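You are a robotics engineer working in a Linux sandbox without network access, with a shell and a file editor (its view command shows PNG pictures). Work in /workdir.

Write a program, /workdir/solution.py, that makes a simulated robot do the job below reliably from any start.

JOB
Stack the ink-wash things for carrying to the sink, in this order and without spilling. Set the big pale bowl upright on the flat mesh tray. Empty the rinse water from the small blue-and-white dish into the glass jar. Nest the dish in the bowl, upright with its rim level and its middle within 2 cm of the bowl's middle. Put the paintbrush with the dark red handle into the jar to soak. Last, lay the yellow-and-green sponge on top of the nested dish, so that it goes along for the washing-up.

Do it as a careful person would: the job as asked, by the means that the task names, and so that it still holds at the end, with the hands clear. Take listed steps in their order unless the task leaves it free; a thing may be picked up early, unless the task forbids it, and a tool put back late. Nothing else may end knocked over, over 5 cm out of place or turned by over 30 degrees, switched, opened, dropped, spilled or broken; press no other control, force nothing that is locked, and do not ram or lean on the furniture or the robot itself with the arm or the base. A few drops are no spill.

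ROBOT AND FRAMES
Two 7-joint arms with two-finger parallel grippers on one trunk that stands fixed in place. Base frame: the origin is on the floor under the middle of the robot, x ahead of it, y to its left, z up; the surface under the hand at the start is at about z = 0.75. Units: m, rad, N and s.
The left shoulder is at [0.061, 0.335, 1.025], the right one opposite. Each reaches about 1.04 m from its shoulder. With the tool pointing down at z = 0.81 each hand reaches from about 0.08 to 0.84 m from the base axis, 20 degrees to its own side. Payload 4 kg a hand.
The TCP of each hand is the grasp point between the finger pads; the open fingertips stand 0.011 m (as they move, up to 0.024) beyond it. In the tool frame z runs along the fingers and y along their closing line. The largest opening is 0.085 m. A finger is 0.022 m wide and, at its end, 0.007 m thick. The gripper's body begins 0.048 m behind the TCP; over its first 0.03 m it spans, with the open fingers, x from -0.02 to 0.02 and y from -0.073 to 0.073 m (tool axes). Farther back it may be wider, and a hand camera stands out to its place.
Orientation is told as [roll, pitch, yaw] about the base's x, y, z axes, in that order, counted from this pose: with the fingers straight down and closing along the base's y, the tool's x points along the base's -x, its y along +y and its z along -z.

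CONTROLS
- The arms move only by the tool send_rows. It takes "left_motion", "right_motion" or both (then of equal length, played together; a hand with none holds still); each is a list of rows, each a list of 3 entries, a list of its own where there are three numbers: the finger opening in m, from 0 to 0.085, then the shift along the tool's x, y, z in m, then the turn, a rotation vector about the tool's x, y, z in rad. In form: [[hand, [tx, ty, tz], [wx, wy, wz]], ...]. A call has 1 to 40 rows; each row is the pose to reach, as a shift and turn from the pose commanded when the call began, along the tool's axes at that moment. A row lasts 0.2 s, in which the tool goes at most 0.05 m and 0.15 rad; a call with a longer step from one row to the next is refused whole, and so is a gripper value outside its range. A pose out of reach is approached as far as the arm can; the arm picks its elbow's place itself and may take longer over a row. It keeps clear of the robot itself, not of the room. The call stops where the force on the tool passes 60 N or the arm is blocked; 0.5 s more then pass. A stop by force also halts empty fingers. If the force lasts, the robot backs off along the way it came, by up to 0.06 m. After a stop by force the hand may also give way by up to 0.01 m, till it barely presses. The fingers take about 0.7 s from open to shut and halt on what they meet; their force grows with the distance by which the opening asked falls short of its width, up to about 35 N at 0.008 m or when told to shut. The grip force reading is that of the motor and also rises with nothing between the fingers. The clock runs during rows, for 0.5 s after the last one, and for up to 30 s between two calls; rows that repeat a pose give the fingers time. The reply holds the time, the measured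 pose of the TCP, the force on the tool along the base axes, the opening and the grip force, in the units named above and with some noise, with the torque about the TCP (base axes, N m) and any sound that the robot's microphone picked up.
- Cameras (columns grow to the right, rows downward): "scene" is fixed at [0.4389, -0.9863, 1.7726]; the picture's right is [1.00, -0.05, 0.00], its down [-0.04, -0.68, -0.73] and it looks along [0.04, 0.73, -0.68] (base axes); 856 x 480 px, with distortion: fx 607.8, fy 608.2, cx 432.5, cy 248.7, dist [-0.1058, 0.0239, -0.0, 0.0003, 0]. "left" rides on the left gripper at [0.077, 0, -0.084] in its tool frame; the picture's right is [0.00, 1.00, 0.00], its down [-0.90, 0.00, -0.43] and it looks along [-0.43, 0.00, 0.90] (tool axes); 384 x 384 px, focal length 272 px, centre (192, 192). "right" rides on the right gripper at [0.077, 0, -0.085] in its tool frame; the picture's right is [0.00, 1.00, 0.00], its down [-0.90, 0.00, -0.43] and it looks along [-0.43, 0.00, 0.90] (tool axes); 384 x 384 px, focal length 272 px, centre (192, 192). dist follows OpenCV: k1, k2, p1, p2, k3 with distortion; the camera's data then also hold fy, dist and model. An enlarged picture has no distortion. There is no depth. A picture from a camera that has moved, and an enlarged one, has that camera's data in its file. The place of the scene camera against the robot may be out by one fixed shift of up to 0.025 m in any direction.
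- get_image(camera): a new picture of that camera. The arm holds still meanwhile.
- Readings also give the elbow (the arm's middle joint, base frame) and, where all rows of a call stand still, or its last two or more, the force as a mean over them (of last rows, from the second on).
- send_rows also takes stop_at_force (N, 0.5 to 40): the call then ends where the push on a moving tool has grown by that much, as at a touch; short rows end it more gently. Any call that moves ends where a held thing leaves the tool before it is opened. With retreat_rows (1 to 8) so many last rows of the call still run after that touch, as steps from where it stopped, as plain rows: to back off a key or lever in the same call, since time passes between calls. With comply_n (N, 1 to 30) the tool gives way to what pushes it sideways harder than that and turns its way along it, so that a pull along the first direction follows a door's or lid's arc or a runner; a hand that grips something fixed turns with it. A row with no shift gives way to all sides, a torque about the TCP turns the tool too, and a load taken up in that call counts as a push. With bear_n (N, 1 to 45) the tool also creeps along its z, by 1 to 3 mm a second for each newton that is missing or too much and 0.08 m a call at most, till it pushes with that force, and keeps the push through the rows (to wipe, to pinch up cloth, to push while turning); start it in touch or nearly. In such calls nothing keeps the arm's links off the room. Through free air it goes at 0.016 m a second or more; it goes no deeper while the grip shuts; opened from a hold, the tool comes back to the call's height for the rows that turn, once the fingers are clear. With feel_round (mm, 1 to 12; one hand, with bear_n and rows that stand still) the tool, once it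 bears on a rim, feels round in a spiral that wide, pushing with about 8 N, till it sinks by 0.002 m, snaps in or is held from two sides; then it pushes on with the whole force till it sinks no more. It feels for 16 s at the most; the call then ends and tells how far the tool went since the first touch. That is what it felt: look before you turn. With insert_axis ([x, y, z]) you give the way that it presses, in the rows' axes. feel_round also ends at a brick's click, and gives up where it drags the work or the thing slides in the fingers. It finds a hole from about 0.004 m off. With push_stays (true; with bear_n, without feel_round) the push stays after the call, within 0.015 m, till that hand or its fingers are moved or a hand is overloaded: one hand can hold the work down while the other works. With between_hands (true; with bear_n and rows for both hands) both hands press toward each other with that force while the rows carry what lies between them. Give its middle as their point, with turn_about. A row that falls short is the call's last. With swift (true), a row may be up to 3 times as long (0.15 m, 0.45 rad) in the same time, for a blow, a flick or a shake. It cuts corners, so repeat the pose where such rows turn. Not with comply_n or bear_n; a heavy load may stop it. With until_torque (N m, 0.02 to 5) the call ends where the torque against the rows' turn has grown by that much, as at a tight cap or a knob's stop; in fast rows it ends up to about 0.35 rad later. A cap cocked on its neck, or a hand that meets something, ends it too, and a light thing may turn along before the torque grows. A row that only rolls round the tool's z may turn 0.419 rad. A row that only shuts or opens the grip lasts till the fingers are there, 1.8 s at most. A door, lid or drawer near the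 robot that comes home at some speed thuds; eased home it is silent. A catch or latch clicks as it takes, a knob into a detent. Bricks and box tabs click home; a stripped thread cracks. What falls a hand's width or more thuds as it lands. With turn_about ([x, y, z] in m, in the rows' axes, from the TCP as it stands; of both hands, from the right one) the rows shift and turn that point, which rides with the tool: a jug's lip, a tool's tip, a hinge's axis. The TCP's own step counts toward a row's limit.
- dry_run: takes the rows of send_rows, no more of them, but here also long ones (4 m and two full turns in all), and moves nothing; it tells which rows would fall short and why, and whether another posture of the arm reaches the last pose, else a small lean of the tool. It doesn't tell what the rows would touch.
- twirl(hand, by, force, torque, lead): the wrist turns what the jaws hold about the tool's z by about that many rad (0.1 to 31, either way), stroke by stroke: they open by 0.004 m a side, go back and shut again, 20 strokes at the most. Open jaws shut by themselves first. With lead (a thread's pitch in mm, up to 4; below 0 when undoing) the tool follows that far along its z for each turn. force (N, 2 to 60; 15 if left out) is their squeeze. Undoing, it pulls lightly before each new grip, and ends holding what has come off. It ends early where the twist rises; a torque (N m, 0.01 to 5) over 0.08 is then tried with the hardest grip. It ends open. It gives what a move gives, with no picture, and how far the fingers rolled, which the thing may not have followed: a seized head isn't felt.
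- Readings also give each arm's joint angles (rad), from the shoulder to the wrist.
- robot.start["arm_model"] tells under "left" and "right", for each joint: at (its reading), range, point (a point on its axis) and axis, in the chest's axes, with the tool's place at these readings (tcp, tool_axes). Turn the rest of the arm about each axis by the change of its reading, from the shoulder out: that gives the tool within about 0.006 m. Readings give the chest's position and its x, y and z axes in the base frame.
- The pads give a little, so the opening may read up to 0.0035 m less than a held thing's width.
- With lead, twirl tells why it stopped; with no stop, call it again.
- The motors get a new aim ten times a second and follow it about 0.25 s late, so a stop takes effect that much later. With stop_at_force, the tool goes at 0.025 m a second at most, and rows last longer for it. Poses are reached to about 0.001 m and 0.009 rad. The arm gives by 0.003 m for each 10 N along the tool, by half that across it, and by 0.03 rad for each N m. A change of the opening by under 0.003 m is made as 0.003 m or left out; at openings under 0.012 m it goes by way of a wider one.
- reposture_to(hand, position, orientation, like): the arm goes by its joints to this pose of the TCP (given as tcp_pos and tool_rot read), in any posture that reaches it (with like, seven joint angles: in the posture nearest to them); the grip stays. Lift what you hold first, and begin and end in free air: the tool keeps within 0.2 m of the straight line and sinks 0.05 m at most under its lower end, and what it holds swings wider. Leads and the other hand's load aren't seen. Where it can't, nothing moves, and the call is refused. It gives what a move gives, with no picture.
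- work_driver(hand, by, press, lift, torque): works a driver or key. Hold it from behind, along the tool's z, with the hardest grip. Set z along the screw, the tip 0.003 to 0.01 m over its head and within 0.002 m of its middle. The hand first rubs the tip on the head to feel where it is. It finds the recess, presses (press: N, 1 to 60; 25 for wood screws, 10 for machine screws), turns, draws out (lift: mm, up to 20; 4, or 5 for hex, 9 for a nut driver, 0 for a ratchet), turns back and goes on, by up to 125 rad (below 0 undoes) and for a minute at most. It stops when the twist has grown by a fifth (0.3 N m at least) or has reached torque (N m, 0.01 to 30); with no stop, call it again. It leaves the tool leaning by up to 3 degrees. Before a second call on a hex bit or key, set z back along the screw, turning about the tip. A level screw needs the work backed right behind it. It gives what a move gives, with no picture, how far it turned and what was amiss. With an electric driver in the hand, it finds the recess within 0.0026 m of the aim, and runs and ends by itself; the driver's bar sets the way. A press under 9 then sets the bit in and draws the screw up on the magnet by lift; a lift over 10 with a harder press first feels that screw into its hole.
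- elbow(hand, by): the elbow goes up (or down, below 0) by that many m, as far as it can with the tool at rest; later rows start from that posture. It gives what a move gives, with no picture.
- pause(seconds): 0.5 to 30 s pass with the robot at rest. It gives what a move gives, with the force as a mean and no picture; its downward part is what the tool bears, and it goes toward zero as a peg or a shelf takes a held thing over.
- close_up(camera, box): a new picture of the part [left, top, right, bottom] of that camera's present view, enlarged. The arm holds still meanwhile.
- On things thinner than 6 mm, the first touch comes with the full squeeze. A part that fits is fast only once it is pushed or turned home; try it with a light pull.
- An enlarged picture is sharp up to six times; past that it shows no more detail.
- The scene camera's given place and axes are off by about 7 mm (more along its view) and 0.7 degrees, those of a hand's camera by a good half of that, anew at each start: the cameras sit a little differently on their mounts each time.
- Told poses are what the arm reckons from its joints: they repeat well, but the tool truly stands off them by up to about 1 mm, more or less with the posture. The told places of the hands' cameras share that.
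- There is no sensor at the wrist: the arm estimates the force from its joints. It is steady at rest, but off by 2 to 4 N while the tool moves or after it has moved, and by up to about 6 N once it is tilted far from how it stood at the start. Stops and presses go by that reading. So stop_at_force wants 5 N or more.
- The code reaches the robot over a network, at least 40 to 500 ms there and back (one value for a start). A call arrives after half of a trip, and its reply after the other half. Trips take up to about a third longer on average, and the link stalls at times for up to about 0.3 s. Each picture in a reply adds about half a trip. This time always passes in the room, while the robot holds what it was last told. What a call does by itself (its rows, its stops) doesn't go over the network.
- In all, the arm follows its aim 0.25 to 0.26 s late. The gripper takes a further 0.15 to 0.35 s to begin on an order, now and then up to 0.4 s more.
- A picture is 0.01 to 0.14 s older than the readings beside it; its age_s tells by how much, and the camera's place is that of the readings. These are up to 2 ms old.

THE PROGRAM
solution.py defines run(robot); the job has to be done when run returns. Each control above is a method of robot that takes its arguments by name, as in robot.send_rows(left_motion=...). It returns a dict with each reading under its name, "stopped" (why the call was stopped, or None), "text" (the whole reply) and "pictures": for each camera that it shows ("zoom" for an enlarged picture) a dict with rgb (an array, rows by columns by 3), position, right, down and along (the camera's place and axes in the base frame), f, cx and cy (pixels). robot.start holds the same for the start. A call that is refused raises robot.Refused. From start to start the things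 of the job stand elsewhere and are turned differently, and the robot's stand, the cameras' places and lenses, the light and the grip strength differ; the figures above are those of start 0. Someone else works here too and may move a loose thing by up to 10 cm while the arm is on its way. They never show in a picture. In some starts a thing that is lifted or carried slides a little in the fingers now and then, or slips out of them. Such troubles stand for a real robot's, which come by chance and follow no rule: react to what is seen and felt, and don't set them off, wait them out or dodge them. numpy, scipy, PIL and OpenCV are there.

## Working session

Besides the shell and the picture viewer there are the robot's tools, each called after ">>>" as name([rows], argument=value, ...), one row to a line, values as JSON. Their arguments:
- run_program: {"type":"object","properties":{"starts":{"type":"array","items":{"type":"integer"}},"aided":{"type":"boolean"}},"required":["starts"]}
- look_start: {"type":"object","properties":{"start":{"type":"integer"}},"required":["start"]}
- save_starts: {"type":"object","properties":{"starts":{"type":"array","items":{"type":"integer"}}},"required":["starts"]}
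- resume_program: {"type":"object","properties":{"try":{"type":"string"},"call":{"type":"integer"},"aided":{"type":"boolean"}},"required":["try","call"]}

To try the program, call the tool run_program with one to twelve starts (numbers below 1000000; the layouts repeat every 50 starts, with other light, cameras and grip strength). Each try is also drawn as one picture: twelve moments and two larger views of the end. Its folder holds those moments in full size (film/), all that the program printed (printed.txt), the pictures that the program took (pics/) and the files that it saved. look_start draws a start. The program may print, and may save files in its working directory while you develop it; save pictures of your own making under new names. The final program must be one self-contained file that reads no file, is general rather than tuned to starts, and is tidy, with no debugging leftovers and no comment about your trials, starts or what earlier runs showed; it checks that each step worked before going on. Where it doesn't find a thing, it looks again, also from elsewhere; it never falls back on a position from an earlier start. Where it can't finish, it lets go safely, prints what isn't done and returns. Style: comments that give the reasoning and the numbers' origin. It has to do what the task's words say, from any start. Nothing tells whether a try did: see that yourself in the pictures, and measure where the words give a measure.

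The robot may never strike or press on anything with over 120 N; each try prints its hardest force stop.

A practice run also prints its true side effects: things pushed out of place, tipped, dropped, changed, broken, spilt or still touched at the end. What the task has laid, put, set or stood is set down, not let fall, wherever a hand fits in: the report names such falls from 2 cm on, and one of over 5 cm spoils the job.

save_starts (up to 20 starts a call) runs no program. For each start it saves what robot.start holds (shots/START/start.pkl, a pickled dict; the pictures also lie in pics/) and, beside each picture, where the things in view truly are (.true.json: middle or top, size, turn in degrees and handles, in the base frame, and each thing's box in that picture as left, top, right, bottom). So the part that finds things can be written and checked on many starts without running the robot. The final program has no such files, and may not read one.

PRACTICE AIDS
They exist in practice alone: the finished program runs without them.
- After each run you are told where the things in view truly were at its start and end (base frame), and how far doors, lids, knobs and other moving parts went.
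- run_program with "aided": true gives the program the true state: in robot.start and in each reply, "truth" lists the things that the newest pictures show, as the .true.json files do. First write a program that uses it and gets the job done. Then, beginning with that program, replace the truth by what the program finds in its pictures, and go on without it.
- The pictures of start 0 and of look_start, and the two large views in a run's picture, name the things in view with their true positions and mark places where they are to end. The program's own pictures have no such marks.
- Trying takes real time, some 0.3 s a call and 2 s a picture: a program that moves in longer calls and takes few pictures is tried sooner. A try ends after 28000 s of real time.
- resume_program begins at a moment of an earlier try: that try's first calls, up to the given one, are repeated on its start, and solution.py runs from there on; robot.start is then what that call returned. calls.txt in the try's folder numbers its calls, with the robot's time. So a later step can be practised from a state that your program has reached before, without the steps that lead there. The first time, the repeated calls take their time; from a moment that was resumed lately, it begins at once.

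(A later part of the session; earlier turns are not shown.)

```bash
cd /workdir && cut -c1-260 runs/006_start19/dev.txt | head -230
```

```text
[   0.0 c  0] > set_bowl
[   0.0 c  0]  > survey
[   7.0 c  1]   reposture_to left 0 [0.46 0.47 1.03] J [-0.32  0.23  0.06  1.66 -0.06  1.17  0.4 ] op 0.0852 F [-0.7, -1.2, -0.1]
[   7.0 c  1]   chose 108 of 144 cost 0.00 strain [0.014 0.014] crowd [0.0, 0.0] J [ 0.22  0.12  0.    1.77 -0.29  1.21  1.45]
[  12.7 c  2]   send_rows left 24 [0.4   0.17  1.047] J [-0.08  0.13 -0.33  1.76 -0.24  1.2   1.4 ] op 0.0852 F [0.5, 2.2, 0.7]
[  12.7 c  3]   chose 120 of 144 cost 0.00 strain [0.019 0.019] crowd [0.0, 0.0] J [-0.65  0.1   0.    1.79 -0.29  1.3   1.78]
[  16.0 c  4]   send_rows left 12 [0.374 0.464 1.048] J [-0.57  0.1   0.1   1.78 -0.3   1.31  1.8 ] op 0.0852 F [-1.9, -1.5, 1.1]
[  16.0 c  5]   #3 fit pads m0.96 s1.00 [-0.006 -0.002  0.007] tilt 0.0 
[  16.0 c  5]   #3 best bowl m1.00 s1.00 [0.439 0.224 0.805] tilt 0.0 err [ 0.  -3.3  4.6] true tilt 0
[  16.0 c  5]   #3 best bowl m1.00 s0.46 [0.439 0.229 0.805] tilt 0.0 err [-0.1  2.   4.6] true tilt 0
[  16.0 c  5]   #3 best tray m0.66 s0.33 [ 0.611 -0.08   0.766] tilt 0.0 err [ 217.4 -537.4    0.5] true tilt 0
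[  16.0 c  5]   #3 best tray m0.83 s1.00 [0.395 0.455 0.765] tilt 0.0 err [ 0.9 -1.6 -0.4] true tilt 0
[  22.9 c  6]   send_rows left 17 [0.46  0.471 1.03 ] J [-0.34  0.23  0.04  1.66 -0.05  1.16  0.39] op 0.0852 F [-1.7, -1.0, 1.1]
[  30.0 c  7]   reposture_to right 0 [ 0.46 -0.47  1.03] J [-0.34  0.23  0.03  1.66 -0.04  1.17  0.38] op 0.0852 F [0.7, -0.3, -0.1]
[  30.0 c  7]   chose 36 of 144 cost 0.00 strain [0.02 0.02] crowd [0.0, 0.0] J [-0.08  0.1   0.    1.79 -0.29  1.29  1.73]
[  35.6 c  8]   send_rows right 24 [ 0.4   -0.271  1.048] J [-0.31  0.11 -0.25  1.78 -0.27  1.28  1.71] op 0.0852 F [-0.6, -1.8, -0.4]
[  35.6 c  9]   chose 30 of 144 cost 0.00 strain [0.001 0.001] crowd [0.0, 0.0] J [-0.04  0.76  0.    0.75 -0.27  1.56  1.34]
[  39.0 c 10]   send_rows right 12 [ 0.686 -0.269  1.048] J [-0.09  0.77 -0.17  0.75 -0.15  1.55  1.29] op 0.0852 F [-1.2, -0.5, -0.1]
[  39.0 c 11]   #5 fit pads m0.99 s1.00 [ 0.005 -0.002 -0.006] tilt 0.0 
[  39.0 c 11]   #5 best jar m0.93 s1.00 [ 0.367 -0.176  0.843] tilt 0.0 err [ 0.7  0.  -0. ] true tilt 0
[  39.0 c 11]   #5 best jar m0.23 s0.47 [ 0.488 -0.201  0.846] tilt 0.0 err [122.3 -25.3   2.3] true tilt 0
[  39.0 c 11]   #5 best dish m0.46 s0.89 [ 0.582 -0.112  0.812] tilt 0.0 err [ 214.  -112.3   35.2] true tilt 0
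[  39.0 c 11]   #5 best dish m0.45 s1.00 [ 0.633 -0.115  0.825] tilt 0.0 err [ 265.1 -115.4   48.7] true tilt 0
[  39.0 c 11]   #5 best brush m0.65 s1.00 [ 0.456 -0.217  0.754] tilt 0.0 err [ 0.4 -3.8 -0. ] true tilt 0
[  39.0 c 11]   #5 best brush m0.81 s0.78 [ 0.458 -0.217  0.754] tilt 0.0 err [ 1.9 -3.8  0. ] true tilt 0
[  39.0 c 11]   #5 best sponge m0.23 s0.75 [ 0.57  -0.106  0.828] tilt 0.0 err [-279.4  162.9   48.1] true tilt None
[  39.0 c 11]   #5 best sponge m0.99 s1.00 [ 0.851 -0.271  0.777] tilt 0.0 err [ 2.2 -1.9 -3.1] true tilt None
[  49.9 c 12]   send_rows right 21 [ 0.46  -0.469  1.03 ] J [-0.22  0.23  0.18  1.66 -0.09  1.17  0.44] op 0.0852 F [1.4, 1.1, -0.8]
[  49.9 c 12]  > locate left tray
[  49.9 c 12]   chose 126 of 144 cost 0.00 strain [0.    0.002] crowd [0.0, 0.0] J [-0.76  0.24  0.    2.26 -0.45  0.68  1.9 ]
[  53.4 c 13]   send_rows left 14 [0.386 0.523 0.884] J [-0.85  0.39 -0.11  2.02 -0.34  0.75  1.78] op 0.0852 F [-1.0, -1.9, 0.9]
[  53.4 c 14]   #6 best tray m1.00 s0.97 [0.395 0.456 0.766] tilt 0.0 err [ 1.4 -1.1  0.6] true tilt 0
[  55.5 c 15]   send_rows left 5 [0.329 0.468 0.884] J [-0.9   0.24 -0.15  2.26 -0.4   0.67  1.86] op 0.0852 F [-0.9, -0.9, -1.0]
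[  55.5 c 16]   #7 fit tray m1.00 s0.98 [0.396 0.456 0.766] tilt 0.4 err [ 1.7 -1.2  0.4] true tilt 0
[  55.5 c 16]  > take left bowl
[  55.5 c 16]   > locate left bowl
[  55.5 c 16]    chose 108 of 144 cost 0.00 strain [0. 0.] crowd [0.0, 0.0] J [-0.1   0.26  0.    2.04 -0.36  0.9   1.9 ]
[  59.0 c 17]    send_rows left 13 [0.481 0.279 0.925] J [-0.35  0.45 -0.38  1.78 -0.14  0.94  1.66] op 0.0852 F [-0.5, -0.3, 0.9]
[  59.0 c 18]    #8 best bowl m0.97 s0.97 [0.44  0.226 0.802] tilt 0.0 err [ 1.2 -0.8  1.9] true tilt 0
[  61.1 c 19]    send_rows left 5 [0.401 0.279 0.924] J [-0.44  0.29 -0.42  2.03 -0.22  0.87  1.75] op 0.0852 F [-0.4, 0.0, 1.6]
[  61.1 c 20]    #9 fit bowl m0.99 s0.98 [0.44  0.226 0.802] tilt 0.1 err [ 0.7 -0.9  1.5] true tilt 0
[  61.1 c 20]   chose 64 of 96 cost 0.00 strain [0. 0.] crowd [0.0, 0.0] J [0.33 0.8  0.   1.54 0.05 0.99 1.73]
[  64.2 c 21]   send_rows left 11 [0.513 0.184 0.844] J [ 0.14  0.77 -0.33  1.46  0.28  1.15  1.55] op 0.0348 F [-1.7, -1.5, -0.7]
[  64.2 c 22]   #10 confirm bowl m0.97 s0.50 [0.44  0.225 0.802] tilt 0.1 err [ 1.4 -1.8  1.5] true tilt 0
[  69.2 c 23]   send_rows left 21 [0.505 0.189 0.796] J [ 0.14  0.83 -0.31  1.53  0.3   1.03  1.52] op 0.0348 F [-1.1, -1.0, 0.4]
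[  71.2 c 24]   send_rows left 3 [0.505 0.189 0.795] J [ 0.14  0.83 -0.31  1.53  0.3   1.03  1.52] op 0.0044 F [-0.8, -0.6, 0.1]
[  73.0 c 25]   send_rows left 6 [0.505 0.188 0.825] J [ 0.14  0.78 -0.33  1.52  0.29  1.09  1.53] op 0.0044 F [-2.1, -0.2, -3.2]
[  73.0 c 26]   #11 best bowl m1.00 s0.17 [0.438 0.219 0.831] tilt 1.5 err [ 2.1 -1.1  0.7] true tilt 0
[  73.0 c 26]  > bring left tray 
[  73.0 c 26]   chose 20 of 24 cost 0.00 strain [0. 0.] crowd [0.0, 0.0] J [-0.43  0.71  0.    1.67 -0.05  0.96  1.51]
[  78.4 c 27]   send_rows left 22 [0.456 0.499 0.833] J [-0.49  0.69 -0.09  1.65  0.02  1.02  1.44] op 0.0044 F [-0.8, -0.4, -1.9]
[  78.4 c 28]   #12 best bowl m0.97 s0.17 [0.396 0.455 0.837] tilt 3.0 err [ 2.6 -1.1 -1.6] true tilt 1
[  78.4 c 28]   #12 confirm tray m0.98 s0.30 [0.395 0.457 0.766] tilt 0.4 err [ 1.3 -0.5  0.4] true tilt 0
[  78.4 c 28]  > set_down left 
[  80.2 c 29]   send_rows left 4 [0.455 0.501 0.833] J [-0.45  0.68 -0.07  1.65  0.06  1.02  1.4 ] op 0.0044 F [-2.2, -0.2, -4.0]
[  82.9 c 30]   send_rows left 13 [0.456 0.5   0.812] J [-0.45  0.72 -0.07  1.66  0.06  0.97  1.39] op 0.0044 F [-0.7, -0.7, -2.0] stopped in row 11 (left hand): the force on the tool changed by as much as was asked; the commanded pose now lies on the row's li
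[  82.9 c 31]   #13 best bowl m0.68 s0.26 [0.395 0.457 0.809] tilt 25.4 err [-3.3  9.4 -5.7] true tilt 0
[  84.8 c 32]   send_rows left 3 [0.456 0.5   0.812] J [-0.45  0.72 -0.07  1.66  0.06  0.97  1.39] op 0.0348 F [-0.8, -0.5, -0.7]
[  86.6 c 33]   send_rows left 6 [0.468 0.504 0.872] J [-0.45  0.65 -0.08  1.56  0.05  1.14  1.4 ] op 0.0348 F [-0.2, 0.4, -0.9]
[  86.6 c 33]  > inspect_stack
[  86.6 c 33]   > locate left bowl
[  86.6 c 33]    chose 126 of 144 cost 0.00 strain [0.    0.011] crowd [0.0, 0.0] J [-0.76  0.13  0.    2.17 -0.37  0.87  1.78]
[  89.2 c 34]    send_rows left 9 [0.386 0.524 0.937] J [-0.87  0.3  -0.14  1.94 -0.3   0.92  1.71] op 0.0852 F [0.0, -0.9, 1.6]
[  89.2 c 35]    #14 best bowl m0.99 s0.96 [0.395 0.456 0.819] tilt 0.0 err [ 2.  -0.6  1.3] true tilt 0
[  91.2 c 36]    send_rows left 5 [0.33  0.468 0.937] J [-0.9   0.13 -0.15  2.17 -0.35  0.87  1.77] op 0.0852 F [-1.9, 0.0, 0.9]
[  91.2 c 37]    #15 fit bowl m1.00 s0.97 [0.395 0.456 0.818] tilt 0.5 err [ 1.8 -1.   0.9] true tilt 0
[  91.2 c 37]   best nothing
[  91.2 c 37]   #15 fit dish m0.33 s1.00 [0.405 0.469 0.793] tilt 61.7 err [ 26.2 463.4  23.7] true tilt 0
[  91.2 c 37]   #15 fit dish m0.33 s1.00 [0.435 0.458 0.792] tilt 55.3 err [ 56.2 457.9  21.2] true tilt 0
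[  91.2 c 37]   #15 fit dish m0.41 s0.98 [0.401 0.514 0.838] tilt 51.8 err [ 32.  503.8  66.9] true tilt 0
[  91.2 c 37]   #15 best dish m0.41 s0.98 [0.401 0.514 0.838] tilt 51.8 err [ 32.  503.8  66.9] true tilt 0
[  91.2 c 37] > empty_dish
[  91.2 c 37]  > locate right jar
[  94.9 c 38]   send_rows left 13 [0.459 0.471 1.03 ] J [-0.48  0.24 -0.14  1.65  0.    1.16  0.34] op 0.0852 F [-0.6, -1.5, 0.7]
[  94.9 c 38]   chose 42 of 144 cost 0.00 strain [0.029 0.   ] crowd [0.0, 0.0] J [ 0.09  0.26  0.    1.83 -0.31  1.12  1.89]
[ 101.3 c 39]   send_rows right 28 [ 0.338 -0.234  0.978] J [-0.11  0.09 -0.16  2.05 -0.29  1.09  1.93] op 0.0852 F [0.6, -1.0, -0.7]
[ 101.3 c 40]   #16 best jar m0.94 s1.00 [ 0.366 -0.176  0.844] tilt 0.0 err [0.4 0.2 0.1] true tilt 0
[ 103.2 c 41]   send_rows right 5 [ 0.415 -0.212  0.979] J [-0.05  0.26 -0.18  1.83 -0.26  1.11  1.83] op 0.0852 F [-0.2, -0.2, -0.3]
[ 103.2 c 42]   #17 fit jar m0.92 s1.00 [ 0.367 -0.176  0.843] tilt 0.9 err [ 0.3  0.9 -0.6] true tilt 0
[ 103.2 c 42]  > take right dish
[ 103.2 c 42]   > locate right dish
[ 103.2 c 42]    chose 42 of 144 cost 0.00 strain [0.004 0.004] crowd [0.0, 0.0] J [-0.05  0.17  0.    1.68 -0.27  1.39  1.95]
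[ 105.4 c 43]    send_rows right 6 [ 0.41  -0.267  1.055] J [-0.16  0.18 -0.13  1.68 -0.25  1.38  1.93] op 0.0852 F [0.7, 0.0, -1.3]
[ 105.4 c 44]    #18 best dish m0.50 s0.69 [ 0.583 -0.111  0.808] tilt 0.0 err [ 215.5 -110.6   32. ] true tilt 0
[ 105.4 c 44]    chose 30 of 144 cost 0.00 strain [0.005 0.005] crowd [0.0, 0.0] J [-0.03  0.76  0.    0.74 -0.27  1.58  1.33]
[ 109.2 c 45]    send_rows right 12 [ 0.685 -0.266  1.055] J [-0.04  0.76 -0.02  0.74 -0.26  1.58  1.32] op 0.0852 F [-0.8, -1.0, -1.3]
[ 109.2 c 46]    #19 best dish m0.46 s1.00 [ 0.633 -0.115  0.826] tilt 0.0 err [ 264.6 -114.8   49.6] true tilt 0
[ 109.2 c 46]    chose 30 of 144 cost 0.00 strain [0. 0.] crowd [0.0, 0.0] J [ 0.13  0.72  0.    1.12 -0.28  1.21  1.26]
[ 112.6 c 47]    send_rows right 9 [ 0.58  -0.15   0.961] J [ 0.18  0.55 -0.03  1.44 -0.27  1.04  1.23] op 0.0852 F [0.0, -1.4, -0.9]
[ 112.6 c 48]    #20 best dish m0.49 s1.00 [ 0.611 -0.062  0.807] tilt 0.0 err [243.3 -61.6  30.3] true tilt 0
[ 112.6 c 48]    chose 30 of 144 cost 0.00 strain [0. 0.] crowd [0.0, 0.0] J [ 0.23  0.7   0.    1.21 -0.28  1.11  1.19]
[ 115.0 c 49]    send_rows right 5 [ 0.558 -0.097  0.942] J [ 0.28  0.55 -0.04  1.5  -0.26  0.95  1.13] op 0.0852 F [0.3, -1.9, -0.5]
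[ 115.0 c 50]    #21 best dish m0.50 s1.00 [ 0.607 -0.052  0.801] tilt 0.0 err [239.4 -51.9  24.8] true tilt 0
[ 117.1 c 51]    send_rows right 5 [ 0.636 -0.117  0.942] J [ 0.2   0.71 -0.04  1.2  -0.25  1.11  1.18] op 0.0852 F [0.4, -0.2, -0.1]
[ 117.1 c 52]    #22 fit dish m0.37 s1.00 [ 0.607 -0.049  0.798] tilt 19.4 err [240.9 -52.7  22.1] true tilt 0
[ 117.1 c 52]    chose 30 of 144 cost 0.00 strain [0. 0.] crowd [0.0, 0.0] J [ 0.25  0.71  0.    1.23 -0.28  1.08  1.17]
[ 119.1 c 53]    send_rows right 5 [ 0.554 -0.086  0.936] J [ 0.3   0.55 -0.04  1.51 -0.26  0.93  1.12] op 0.0852 F [1.6, -1.2, 0.6]
[ 119.1 c 54]    #23 best dish m0.51 s1.00 [ 0.606 -0.05   0.802] tilt 0.0 err [238.4 -49.9  25.4] true tilt 0
[ 121.1 c 55]    send_rows right 5 [ 0.631 -0.108  0.936] J [ 0.23  0.71 -0.03  1.22 -0.26  1.09  1.16] op 0.0852 F [-0.7, -1.0, -0.7]
[ 121.1 c 56]    #24 fit dish m0.38 s1.00 [ 0.606 -0.045  0.796] tilt 24.1 err [240.6 -50.5  20.2] true tilt 0
[ 121.1 c 56]    chose 30 of 144 cost 0.00 strain [0.056 0.056] crowd [0.0, 0.0] J [-0.6   0.04  0.    1.83 -0.27  1.37  1.97]
[ 125.5 c 57]    send_rows right 17 [ 0.346 -0.426  1.056] J [-0.46  0.04  0.14  1.83 -0.27  1.38  1.98] op 0.0852 F [0.8, -0.2, 0.2]
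[ 125.5 c 58]    #25 best dish m0.41 s1.00 [ 0.242 -0.308  0.781] tilt 0.0 err [-125.8 -308.3    4.9] true tilt 0
[ 125.5 c 58]    chose 54 of 144 cost 0.00 strain [0. 0.] crowd [0.0, 0.0] J [ 0.53  0.47  0.    1.25 -0.27  1.49  1.86]
[ 130.4 c 59]    send_rows right 17 [ 0.432 -0.015  1.055] J [ 0.34  0.5  -0.34  1.24 -0.11  1.48  1.73] op 0.0852 F [-0.9, -0.4, -0.3]
[ 130.4 c 60]    #26 best dish m1.00 s1.00 [0.37  0.001 0.785] tilt 0.0 err [1.7 1.2 8. ] true tilt 0
[ 130.4 c 60]    chose 48 of 144 cost 0.00 strain [0. 0.] crowd [0.0, 0.0] J [ 0.52  0.52  0.    1.63 -0.33  1.01  1.75]
[ 133.6 c 61]    send_rows right 8 [ 0.357 -0.061  0.92 ] J [ 0.27  0.39 -0.33  1.9  -0.22  0.87  1.66] op 0.0852 F [-0.5, -0.7, 0.3]
[ 133.6 c 62]    #27 best dish m1.00 s1.00 [ 0.368 -0.     0.778] tilt 0.0 err [-0. -0.  2.] true tilt 0
[ 135.8 c 63]    send_rows right 5 [ 0.426 -0.021  0.919] J [ 0.32  0.54 -0.3   1.63 -0.15  0.98  1.6 ] op 0.0852 F [-2.2, 0.2, -2.3]
[ 135.8 c 64]    #28 fit dish m1.00 s1.00 [0.368 0.    0.777] tilt 0.2 err [0.5 0.2 0.8] true tilt 0
[ 135.8 c 64]   chose 8 of 24 cost 0.00 strain [0.076 0.147] crowd [0.2, 0.2] J [ 0.52  0.75  0.    1.91 -0.8   0.64  2.27]
[ 138.0 c 65]   send_rows right 6 [ 0.379 -0.019  0.819] J [ 0.19  0.71 -0.41  1.88 -0.32  0.63  1.84] op 0.0852 F [-0.2, -0.9, 1.0]
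[ 138.0 c 66]   #29 confirm dish m1.00 s1.00 [0.368 0.001 0.777] tilt 0.2 err [0.  0.7 0.8] true tilt 0
[ 143.0 c 67]   send_rows right 21 [0.368 0.001 0.774] J [ 0.23  0.8  -0.42  1.93 -0.35  0.44  1.81] op 0.0852 F [-2.0, -0.6, 0.8]
[ 144.8 c 68]   send_rows right 3 [0.368 0.001 0.774] J [ 0.23  0.8  -0.42  1.93 -0.35  0.45  1.81] op 0.074 F [-2.1, -1.3, 1.6]
[ 146.6 c 69]   send_rows right 6 [0.367 0.001 0.804] J [ 0.23  0.73 -0.42  1.93 -0.35  0.51  1.77] op 0.074 F [-1.3, -0.5, -3.1]
[ 146.6 c 70]   #30 best dish m0.97 s0.65 [0.367 0.001 0.803] tilt 4.4 err [-0.7  0.5 -3.6] true tilt 0
[ 146.6 c 70]  > bring right jar  
[ 146.6 c 70]   chose 6 of 24 cost 0.00 strain [0.18  0.001 0.    0.    0.   ] crowd [0.0, 0.0, 0.0, 0.0, 0.0] J [0.95 0.91 0.   1.56 0.54 1.64 0.37]
[ 154.8 c 71]   send_rows right 36 [ 0.367 -0.203  0.879] J [-0.44  0.41 -0.44  2.24 -0.6   0.65  2.1 ] op 0.074 F [-0.2, -0.9, -0.6]
[ 154.8 c 72]   #31 best dish m0.76 s0.68 [ 0.366 -0.204  0.88 ] tilt 8.9 err [ 0.6  1.6 -1.2] true tilt 4
[ 154.8 c 72]   #31 confirm jar m1.00 s0.44 [ 0.366 -0.175  0.843] tilt 0.9 err [-0.3  1.3 -0.5] true tilt 0
[ 154.8 c 73]  dry every row is in reach
[ 160.8 c 74]  send_rows right 25 [ 0.366 -0.197  0.88 ] J [ 0.46  0.41 -0.09  1.97  0.2   0.94  0.84] op 0.074 F [1.4, -0.7, -1.3]
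[ 160.8 c 75]  #32 best dish m0.88 s0.64 [ 0.365 -0.196  0.88 ] tilt 41.3 err [-0.3 -1.  -2.1] true tilt 37
[ 166.5 c 76]  send_rows right 24 [ 0.367 -0.185  0.888] J [ 0.81  0.65 -0.    1.74  0.42  1.33  0.49] op 0.074 F [1.7, 1.4, -0.3]
[ 166.5 c 77]  #33 best dish m0.71 s0.64 [ 0.366 -0.186  0.889] tilt 67.0 err [ 0.1 -3.8 -0.3] true tilt 65
[ 171.8 c 78]  send_rows right 21 [ 0.366 -0.166  0.887] J [1.02 1.1  0.13 1.39 0.5  1.83 0.39] op 0.074 F [3.1, -0.8, -0.4]
[ 171.8 c 79]  #34 best dish m0.56 s0.64 [ 0.366 -0.166  0.888] tilt 102.5 err [-0.7 -3.4  2.4] true tilt 101
[ 174.8 c 80]  pause right 0 [ 0.366 -0.166  0.887] J [1.02 1.1  0.13 1.39 0.5  1.83 0.39] op 0.074 F [3.1, -0.7, -0.5]
[ 182.0 c 81]  send_rows right 33 [ 0.367 -0.201  0.88 ] J [-0.34  0.4  -0.39  2.18 -0.52  0.7   1.96] op 0.074 F [-1.2, -0.8, -1.4]
[ 182.0 c 82]  #35 best dish m0.72 s0.69 [ 0.367 -0.201  0.88 ] tilt 1.6 err [ 0.3  1.2 -3. ] true tilt 3
[ 182.0 c 82] > nest_dish
[ 182.0 c 82]  > take right dish
[ 182.0 c 82]  > set_aside right 
[ 182.0 c 82]   chose 9 of 312 cost 0.00 strain [0. 0.] crowd [0.0, 0.0] J [ 0.77  1.2   0.    0.77 -0.47  1.28  1.73]
[ 189.2 c 83]   send_rows right 30 [0.442 0.225 0.809] J [ 0.65  1.18 -0.35  0.76 -0.13  1.28  1.57] op 0.074 F [-0.5, -1.2, -1.5]
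[ 189.2 c 84]   #36 best dish m0.88 s0.67 [0.442 0.225 0.809] tilt 1.9 err [-0.   0.9 -2.9] true tilt 4
[ 189.2 c 84]   > set_down right 
[ 190.9 c 85]    send_rows right 4 [0.441 0.225 0.809] J [ 0.66  1.21 -0.36  0.71 -0.14  1.33  1.57] op 0.074 F [-0.6, -0.5, -2.0]
[ 194.2 c 86]    send_rows right 17 [0.441 0.226 0.776] J [ 0.65  1.26 -0.36  0.71 -0.14  1.29  1.59] op 0.074 F [0.4, -1.2, 2.1] stopped in row 13 (right hand): the force on the tool changed by as much as was asked; the commanded pose now lies on the row's li
[ 194.2 c 87]    #37 best dish m0.93 s0.65 [0.44  0.226 0.776] tilt 4.5 err [-0.6 -0.3 -3.6] true tilt 5
[ 196.3 c 88]    send_rows right 3 [0.441 0.226 0.776] J [ 0.65  1.26 -0.36  0.71 -0.14  1.29  1.59] op 0.0848 F [0.4, -0.8, 1.7]
[ 198.1 c 89]    send_rows right 6 [0.464 0.21  0.83 ] J [ 0.63  1.22 -0.36  0.62 -0.13  1.43  1.58] op 0.0848 F [-2.4, -0.3, -0.8]
[ 198.1 c 89]  > take left dish
[ 198.1 c 89]   > locate left dish
[ 205.8 c 90]    send_rows right 35 [ 0.462 -0.47   1.03 ] J [-0.1   0.24  0.33  1.66 -0.13  1.17  0.47] op 0.0848 F [-0.2, 0.7, 0.6]
[ 205.8 c 90]    chose 114 of 144 cost 0.00 strain [0. 0.] crowd [0.0, 0.0] J [-0.06  0.25  0.    2.19 -0.44  0.7   1.71]
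[ 210.8 c 91]    send_rows left 21 [0.467 0.288 0.897] J [-0.49  0.45 -0.52  1.94 -0.08  0.74  1.39] op 0.0852 F [0.8, 1.1, 0.1]
[ 210.8 c 92]    #38 best dish m0.99 s1.00 [0.442 0.223 0.779] tilt 0.0 err [ 1.3 -0.5  2.2] true tilt 0
[ 213.0 c 93]    send_rows left 5 [0.389 0.268 0.896] J [-0.55  0.31 -0.59  2.17 -0.17  0.65  1.43] op 0.0852 F [0.3, 0.0, -1.2]
[ 213.0 c 94]    #39 fit dish m1.00 s1.00 [0.442 0.223 0.777] tilt 1.1 err [ 0.6 -0.7  0.8] true tilt 0
[ 213.0 c 94]   chose 52 of 72 cost 0.00 strain [0.026 0.089] crowd [0.0, 0.0] J [ 0.09  0.68  0.    1.99 -0.45  0.59  2.13]
[ 216.1 c 95]   send_rows left 10 [0.446 0.236 0.822] J [-0.34  0.66 -0.56  1.94  0.13  0.68  1.6 ] op 0.0852 F [-1.1, 0.8, 1.6]
[ 216.1 c 96]   #40 confirm dish m1.00 s1.00 [0.442 0.223 0.777] tilt 1.1 err [ 0.3 -0.8  0.8] true tilt 0
[ 221.1 c 97]   send_rows left 21 [0.442 0.224 0.773] J [-0.25  0.74 -0.48  1.99  0.15  0.52  1.5 ] op 0.0852 F [-0.9, -0.2, 0.8]
[ 222.7 c 98]   send_rows left 3 [0.442 0.224 0.774] J [-0.25  0.74 -0.48  1.99  0.15  0.52  1.5 ] op 0.0744 F [-0.6, 0.2, 1.4]
[ 224.5 c 99]   send_rows left 6 [0.442 0.224 0.803] J [-0.28  0.68 -0.52  1.97  0.13  0.6   1.5 ] op 0.0744 F [-0.3, -0.7, 0.5]
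[ 224.5 c100]   #41 best dish m0.99 s0.68 [0.443 0.223 0.805] tilt 0.7 err [ 1.8 -0.5 -1.4] true tilt 0
[ 224.5 c100]  > bring left bowl 
[ 224.5 c100]   chose 20 of 24 cost 0.00 strain [0.001 0.1  ] crowd [0.0, 0.0] J [-0.58  0.57  0.    2.13 -0.51  0.54  2.07]
[ 229.1 c101]   send_rows left 18 [0.394 0.457 0.859] J [-0.93  0.47 -0.46  2.06 -0.08  0.67  1.62] op 0.0744 F [0.0, -0.4, 0.0]
[ 229.1 c102]   #42 best dish m0.83 s0.54 [0.398 0.453 0.877] tilt 13.4 err [ 5.  -5.3 15.1] true tilt 1
[ 229.1 c102]   #42 confirm bowl m0.98 s0.56 [0.395 0.456 0.818] tilt 0.5 err [ 1.7 -0.9  0.9] true tilt 0
[ 229.1 c102]  > set_down left 
[ 232.2 c103]   send_rows left 10 [0.39  0.463 0.861] J [-0.62  0.41 -0.29  2.06  0.15  0.7   1.28] op 0.0744 F [-0.5, -0.9, 0.4]
[ 237.9 c104]   send_rows left 35 [0.391 0.462 0.794] J [-0.57  0.56 -0.23  2.13  0.22  0.47  1.22] op 0.0744 F [-3.2, -0.1, 0.5] stopped in row 25 (left hand): the force on the tool changed by as much as was asked; the commanded pose now lies on the row's lin
[ 237.9 c105]   #43 best dish m0.74 s0.71 [0.391 0.462 0.79 ] tilt 8.9 err [ 0.   3.1 -7.8] true tilt 1
[ 239.9 c106]   send_rows left 3 [0.391 0.462 0.794] J [-0.57  0.56 -0.23  2.13  0.22  0.47  1.22] op 0.0852 F [-3.1, -0.3, 0.2]
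[ 241.8 c107]   send_rows left 6 [0.39  0.463 0.854] J [-0.63  0.42 -0.29  2.08  0.16  0.66  1.27] op 0.0852 F [0.5, -1.6, 1.0]
[ 241.8 c107]  > inspect_stack
[ 241.8 c107]   > locate left bowl
[ 241.8 c107]    chose 126 of 144 cost 0.00 strain [0.    0.012] crowd [0.0, 0.0] J [-0.76  0.12  0.    2.17 -0.37  0.88  1.78]
[ 244.2 c108]    send_rows left 8 [0.386 0.524 0.938] J [-1.07  0.32 -0.38  1.93 -0.21  0.9   1.63] op 0.0852 F [-2.0, -1.6, -0.3]
[ 244.2 c109]    #44 best bowl m1.00 s0.96 [0.395 0.456 0.819] tilt 0.0 err [ 2.2 -0.6  1.3] true tilt 0
[ 246.2 c110]    send_rows left 5 [0.329 0.468 0.938] J [-1.13  0.15 -0.4   2.15 -0.3   0.86  1.71] op 0.0852 F [-2.8, 0.4, 1.2]
[ 246.2 c111]    #45 fit bowl m1.00 s0.97 [0.395 0.456 0.818] tilt 0.7 err [ 2.  -0.9  0.8] true tilt 0
[ 246.2 c111]   best nothing
[ 246.2 c111]   #45 fit dish m0.95 s1.00 [0.393 0.46  0.797] tilt 0.5 err [ 1.7 -0.9 -0.3] true tilt 0
[ 246.2 c111]   #45 fit dish m0.36 s1.00 [0.415 0.454 0.803] tilt 6.5 err [24.2 -5.4  5.9] true tilt 0
[ 246.2 c111]   #45 fit dish m0.39 s1.00 [0.392 0.434 0.777] tilt 34.2 err [  8.1 -23.5 -18.4] true tilt 0
[ 246.2 c111]   #45 best dish m0.95 s1.00 [0.393 0.46  0.797] tilt 0.5 err [ 1.7 -0.9 -0.3] true tilt 0
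[ 246.2 c111] > soak_brush
[ 246.2 c111]  > inspect_jar
[ 246.2 c111]   > locate right jar
[ 250.4 c112]    send_rows left 14 [0.459 0.47  1.03 ] J [-0.64  0.25 -0.35  1.65  0.06  1.16  0.28] op 0.0852 F [-1.1, 1.1, 0.7]
[ 250.4 c112]    chose 42 of 144 cost 0.00 strain [0.03 0.  ] crowd [0.0, 0.0] J [ 0.09  0.25  0.    1.84 -0.31  1.12  1.88]
[ 256.7 c113]    send_rows right 28 [ 0.337 -0.233  0.978] J [ 0.02  0.08 -0.02  2.06 -0.31  1.08  1.95] op 0.0848 F [-0.8, -0.3, 0.6]
[ 256.7 c114]    #46 best jar m0.90 s1.00 [ 0.366 -0.176  0.844] tilt 0.0 err [0.4 0.2 0. ] true tilt 0
[ 258.8 c115]    send_rows right 5 [ 0.415 -0.211  0.978] J [ 0.06  0.26 -0.04  1.83 -0.29  1.12  1.87] op 0.0848 F [-1.0, -0.2, -0.4]
[ 258.8 c116]    #47 fit jar m0.89 s1.00 [ 0.366 -0.176  0.844] tilt 0.9 err [0.1 0.7 0.1] true tilt 0
[ 258.8 c116]   #47 best brush m0.51 s1.00 [ 0.424 -0.191  0.839] tilt 53.2 err [-32.1  21.5  84.7] true tilt 0
[ 258.8 c116]  > take right brush
[ 258.8 c116]   > locate right brush
[ 258.8 c116]    chose 36 of 144 cost 0.00 strain [0. 0.] crowd [0.0, 0.0] J [-0.05  0.5   0.    1.8  -0.36  0.89  1.85]
[ 261.8 c117]    send_rows right 6 [ 0.415 -0.265  0.889] J [-0.06  0.36  0.    2.05 -0.39  0.8   1.92] op 0.0848 F [-1.2, 0.5, -0.2]
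[ 261.8 c118]    #48 best brush m0.86 s1.00 [ 0.455 -0.215  0.751] tilt 0.0 err [-0.6 -1.5 -2.7] true tilt 0
[ 263.9 c119]    send_rows right 5 [ 0.496 -0.264  0.889] J [-0.01  0.5   0.05  1.79 -0.39  0.91  1.87] op 0.0848 F [-2.2, -0.8, -0.3]
[ 263.9 c120]    #49 fit brush m0.88 s1.00 [ 0.456 -0.214  0.747] tilt 1.0 err [ 0.2 -1.  -6.6] true tilt 0
[ 263.9 c120]   chose 82 of 276 cost 0.25 strain [0.066 0.17 ] crowd [0.0, 0.2] J [-0.16  0.72  0.    2.05 -0.83  0.61  2.28]
[ 266.7 c121]   send_rows right 8 [ 0.448 -0.283  0.813] J [-0.26  0.62 -0.06  2.02 -0.64  0.7   2.12] op 0.0296 F [-0.4, -2.3, -0.1]
[ 266.7 c122]   #50 confirm brush m0.90 s0.91 [ 0.457 -0.212  0.747] tilt 1.0 err [ 1.2  0.6 -6.7] true tilt 0
[ 270.8 c123]   send_rows right 19 [ 0.449 -0.265  0.777] J [-0.25  0.7  -0.1   2.06 -0.74  0.57  2.19] op 0.0296 F [-0.9, -0.5, -0.4] stopped in row 16 (right hand): the force on the tool changed by as much as was asked; the commanded pose now lies on the row
[ 272.6 c124]   send_rows right 3 [ 0.449 -0.265  0.777] J [-0.25  0.7  -0.1   2.06 -0.74  0.57  2.19] op 0.0136 F [-0.2, -0.2, -0.9]
[ 273.8 c125]   send_rows right 7 [ 0.449 -0.265  0.777] J [-0.25  0.7  -0.1   2.06 -0.74  0.57  2.19] op 0.0136 F [-0.6, -0.2, -0.1] stopped in row 3 (right hand): the force on the tool changed by as much as was asked; the commanded pose now lies on the row's
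[ 275.0 c126]   send_rows right 3 [ 0.45  -0.265  0.777] J [-0.25  0.7  -0.1   2.06 -0.74  0.57  2.19] op 0.0136 F [-0.7, -0.1, 1.8]
[ 275.0 c126] PRINT Trouble: something is in the way of the brush
[ 275.0 c126] > recover 
[ 276.6 c127]  send_rows right 3 [ 0.449 -0.265  0.777] J [-0.25  0.7  -0.1   2.06 -0.74  0.57  2.2 ] op 0.0304 F [-1.2, 0.4, 2.0]
[ 278.2 c128]  send_rows right 5 [ 0.449 -0.287  0.821] J [-0.27  0.6  -0.04  2.02 -0.65  0.72  2.12] op 0.0304 F [-2.7, 0.3, -1.1]
[ 278.2 c128] > soak_brush
[ 278.2 c128]  > inspect_jar
[ 278.2 c128]   > locate right jar
[ 278.2 c128]    chose 42 of 144 cost 0.00 strain [0.03 0.  ] crowd [0.0, 0.0] J [ 0.09  0.25  0.    1.84 -0.31  1.12  1.88]
[ 281.2 c129]    send_rows right 11 [ 0.338 -0.233  0.98 ] J [-0.06  0.09 -0.1   2.04 -0.3   1.09  1.94] op 0.0852 F [-1.1, -0.9, -1.0]
[ 281.2 c130]    #51 best jar m0.91 s1.00 [ 0.366 -0.176  0.844] tilt 0.0 err [0.3 0.1 0. ] true tilt 0
[ 283.1 c131]    send_rows right 5 [ 0.415 -0.212  0.978] J [-0.01  0.26 -0.12  1.83 -0.28  1.11  1.85] op 0.0852 F [-0.5, -0.3, 0.4]
[ 283.1 c132]    #52 fit jar m0.89 s1.00 [ 0.366 -0.176  0.843] tilt 1.0 err [ 0.1  1.  -0.4] true tilt 0
[ 283.1 c132]   #52 best brush m0.13 s0.91 [ 0.379 -0.193  0.832] tilt 55.3 err [-76.6  19.6  77.6] true tilt 0
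[ 283.1 c132]  > take right brush
[ 283.1 c132]   > locate right brush
[ 283.1 c132]    chose 36 of 144 cost 0.00 strain [0. 0.] crowd [0.0, 0.0] J [-0.04  0.51  0.    1.81 -0.37  0.87  1.85]
[ 285.8 c133]    send_rows right 6 [ 0.414 -0.261  0.882] J [-0.08  0.37 -0.04  2.06 -0.39  0.76  1.9 ] op 0.0852 F [-1.7, -1.0, -0.7]
[ 285.8 c134]    #53 best brush m0.90 s1.00 [ 0.455 -0.214  0.751] tilt 0.0 err [-0.7 -1.3 -2.8] true tilt 0
[ 288.0 c135]    send_rows right 5 [ 0.495 -0.26   0.882] J [-0.05  0.51 -0.03  1.81 -0.35  0.87  1.84] op 0.0852 F [-2.1, -1.6, 0.1]
[ 288.0 c136]    #54 fit brush m0.86 s1.00 [ 0.456 -0.214  0.747] tilt 0.3 err [ 0.1 -1.2 -7. ] true tilt 0
[ 288.0 c136]   chose 60 of 276 cost 0.29 strain [0.   0.03] crowd [0.0, 0.2] J [-0.02  0.7   0.    1.98 -0.48  0.6   1.81]
[ 290.6 c137]   send_rows right 7 [ 0.453 -0.272  0.817] J [-0.05  0.6   0.02  1.94 -0.42  0.74  1.76] op 0.0304 F [-0.5, 0.1, 0.5]
[ 290.6 c138]   #55 confirm brush m0.90 s0.85 [ 0.457 -0.212  0.747] tilt 0.3 err [ 0.9  0.7 -7. ] true tilt 0
```

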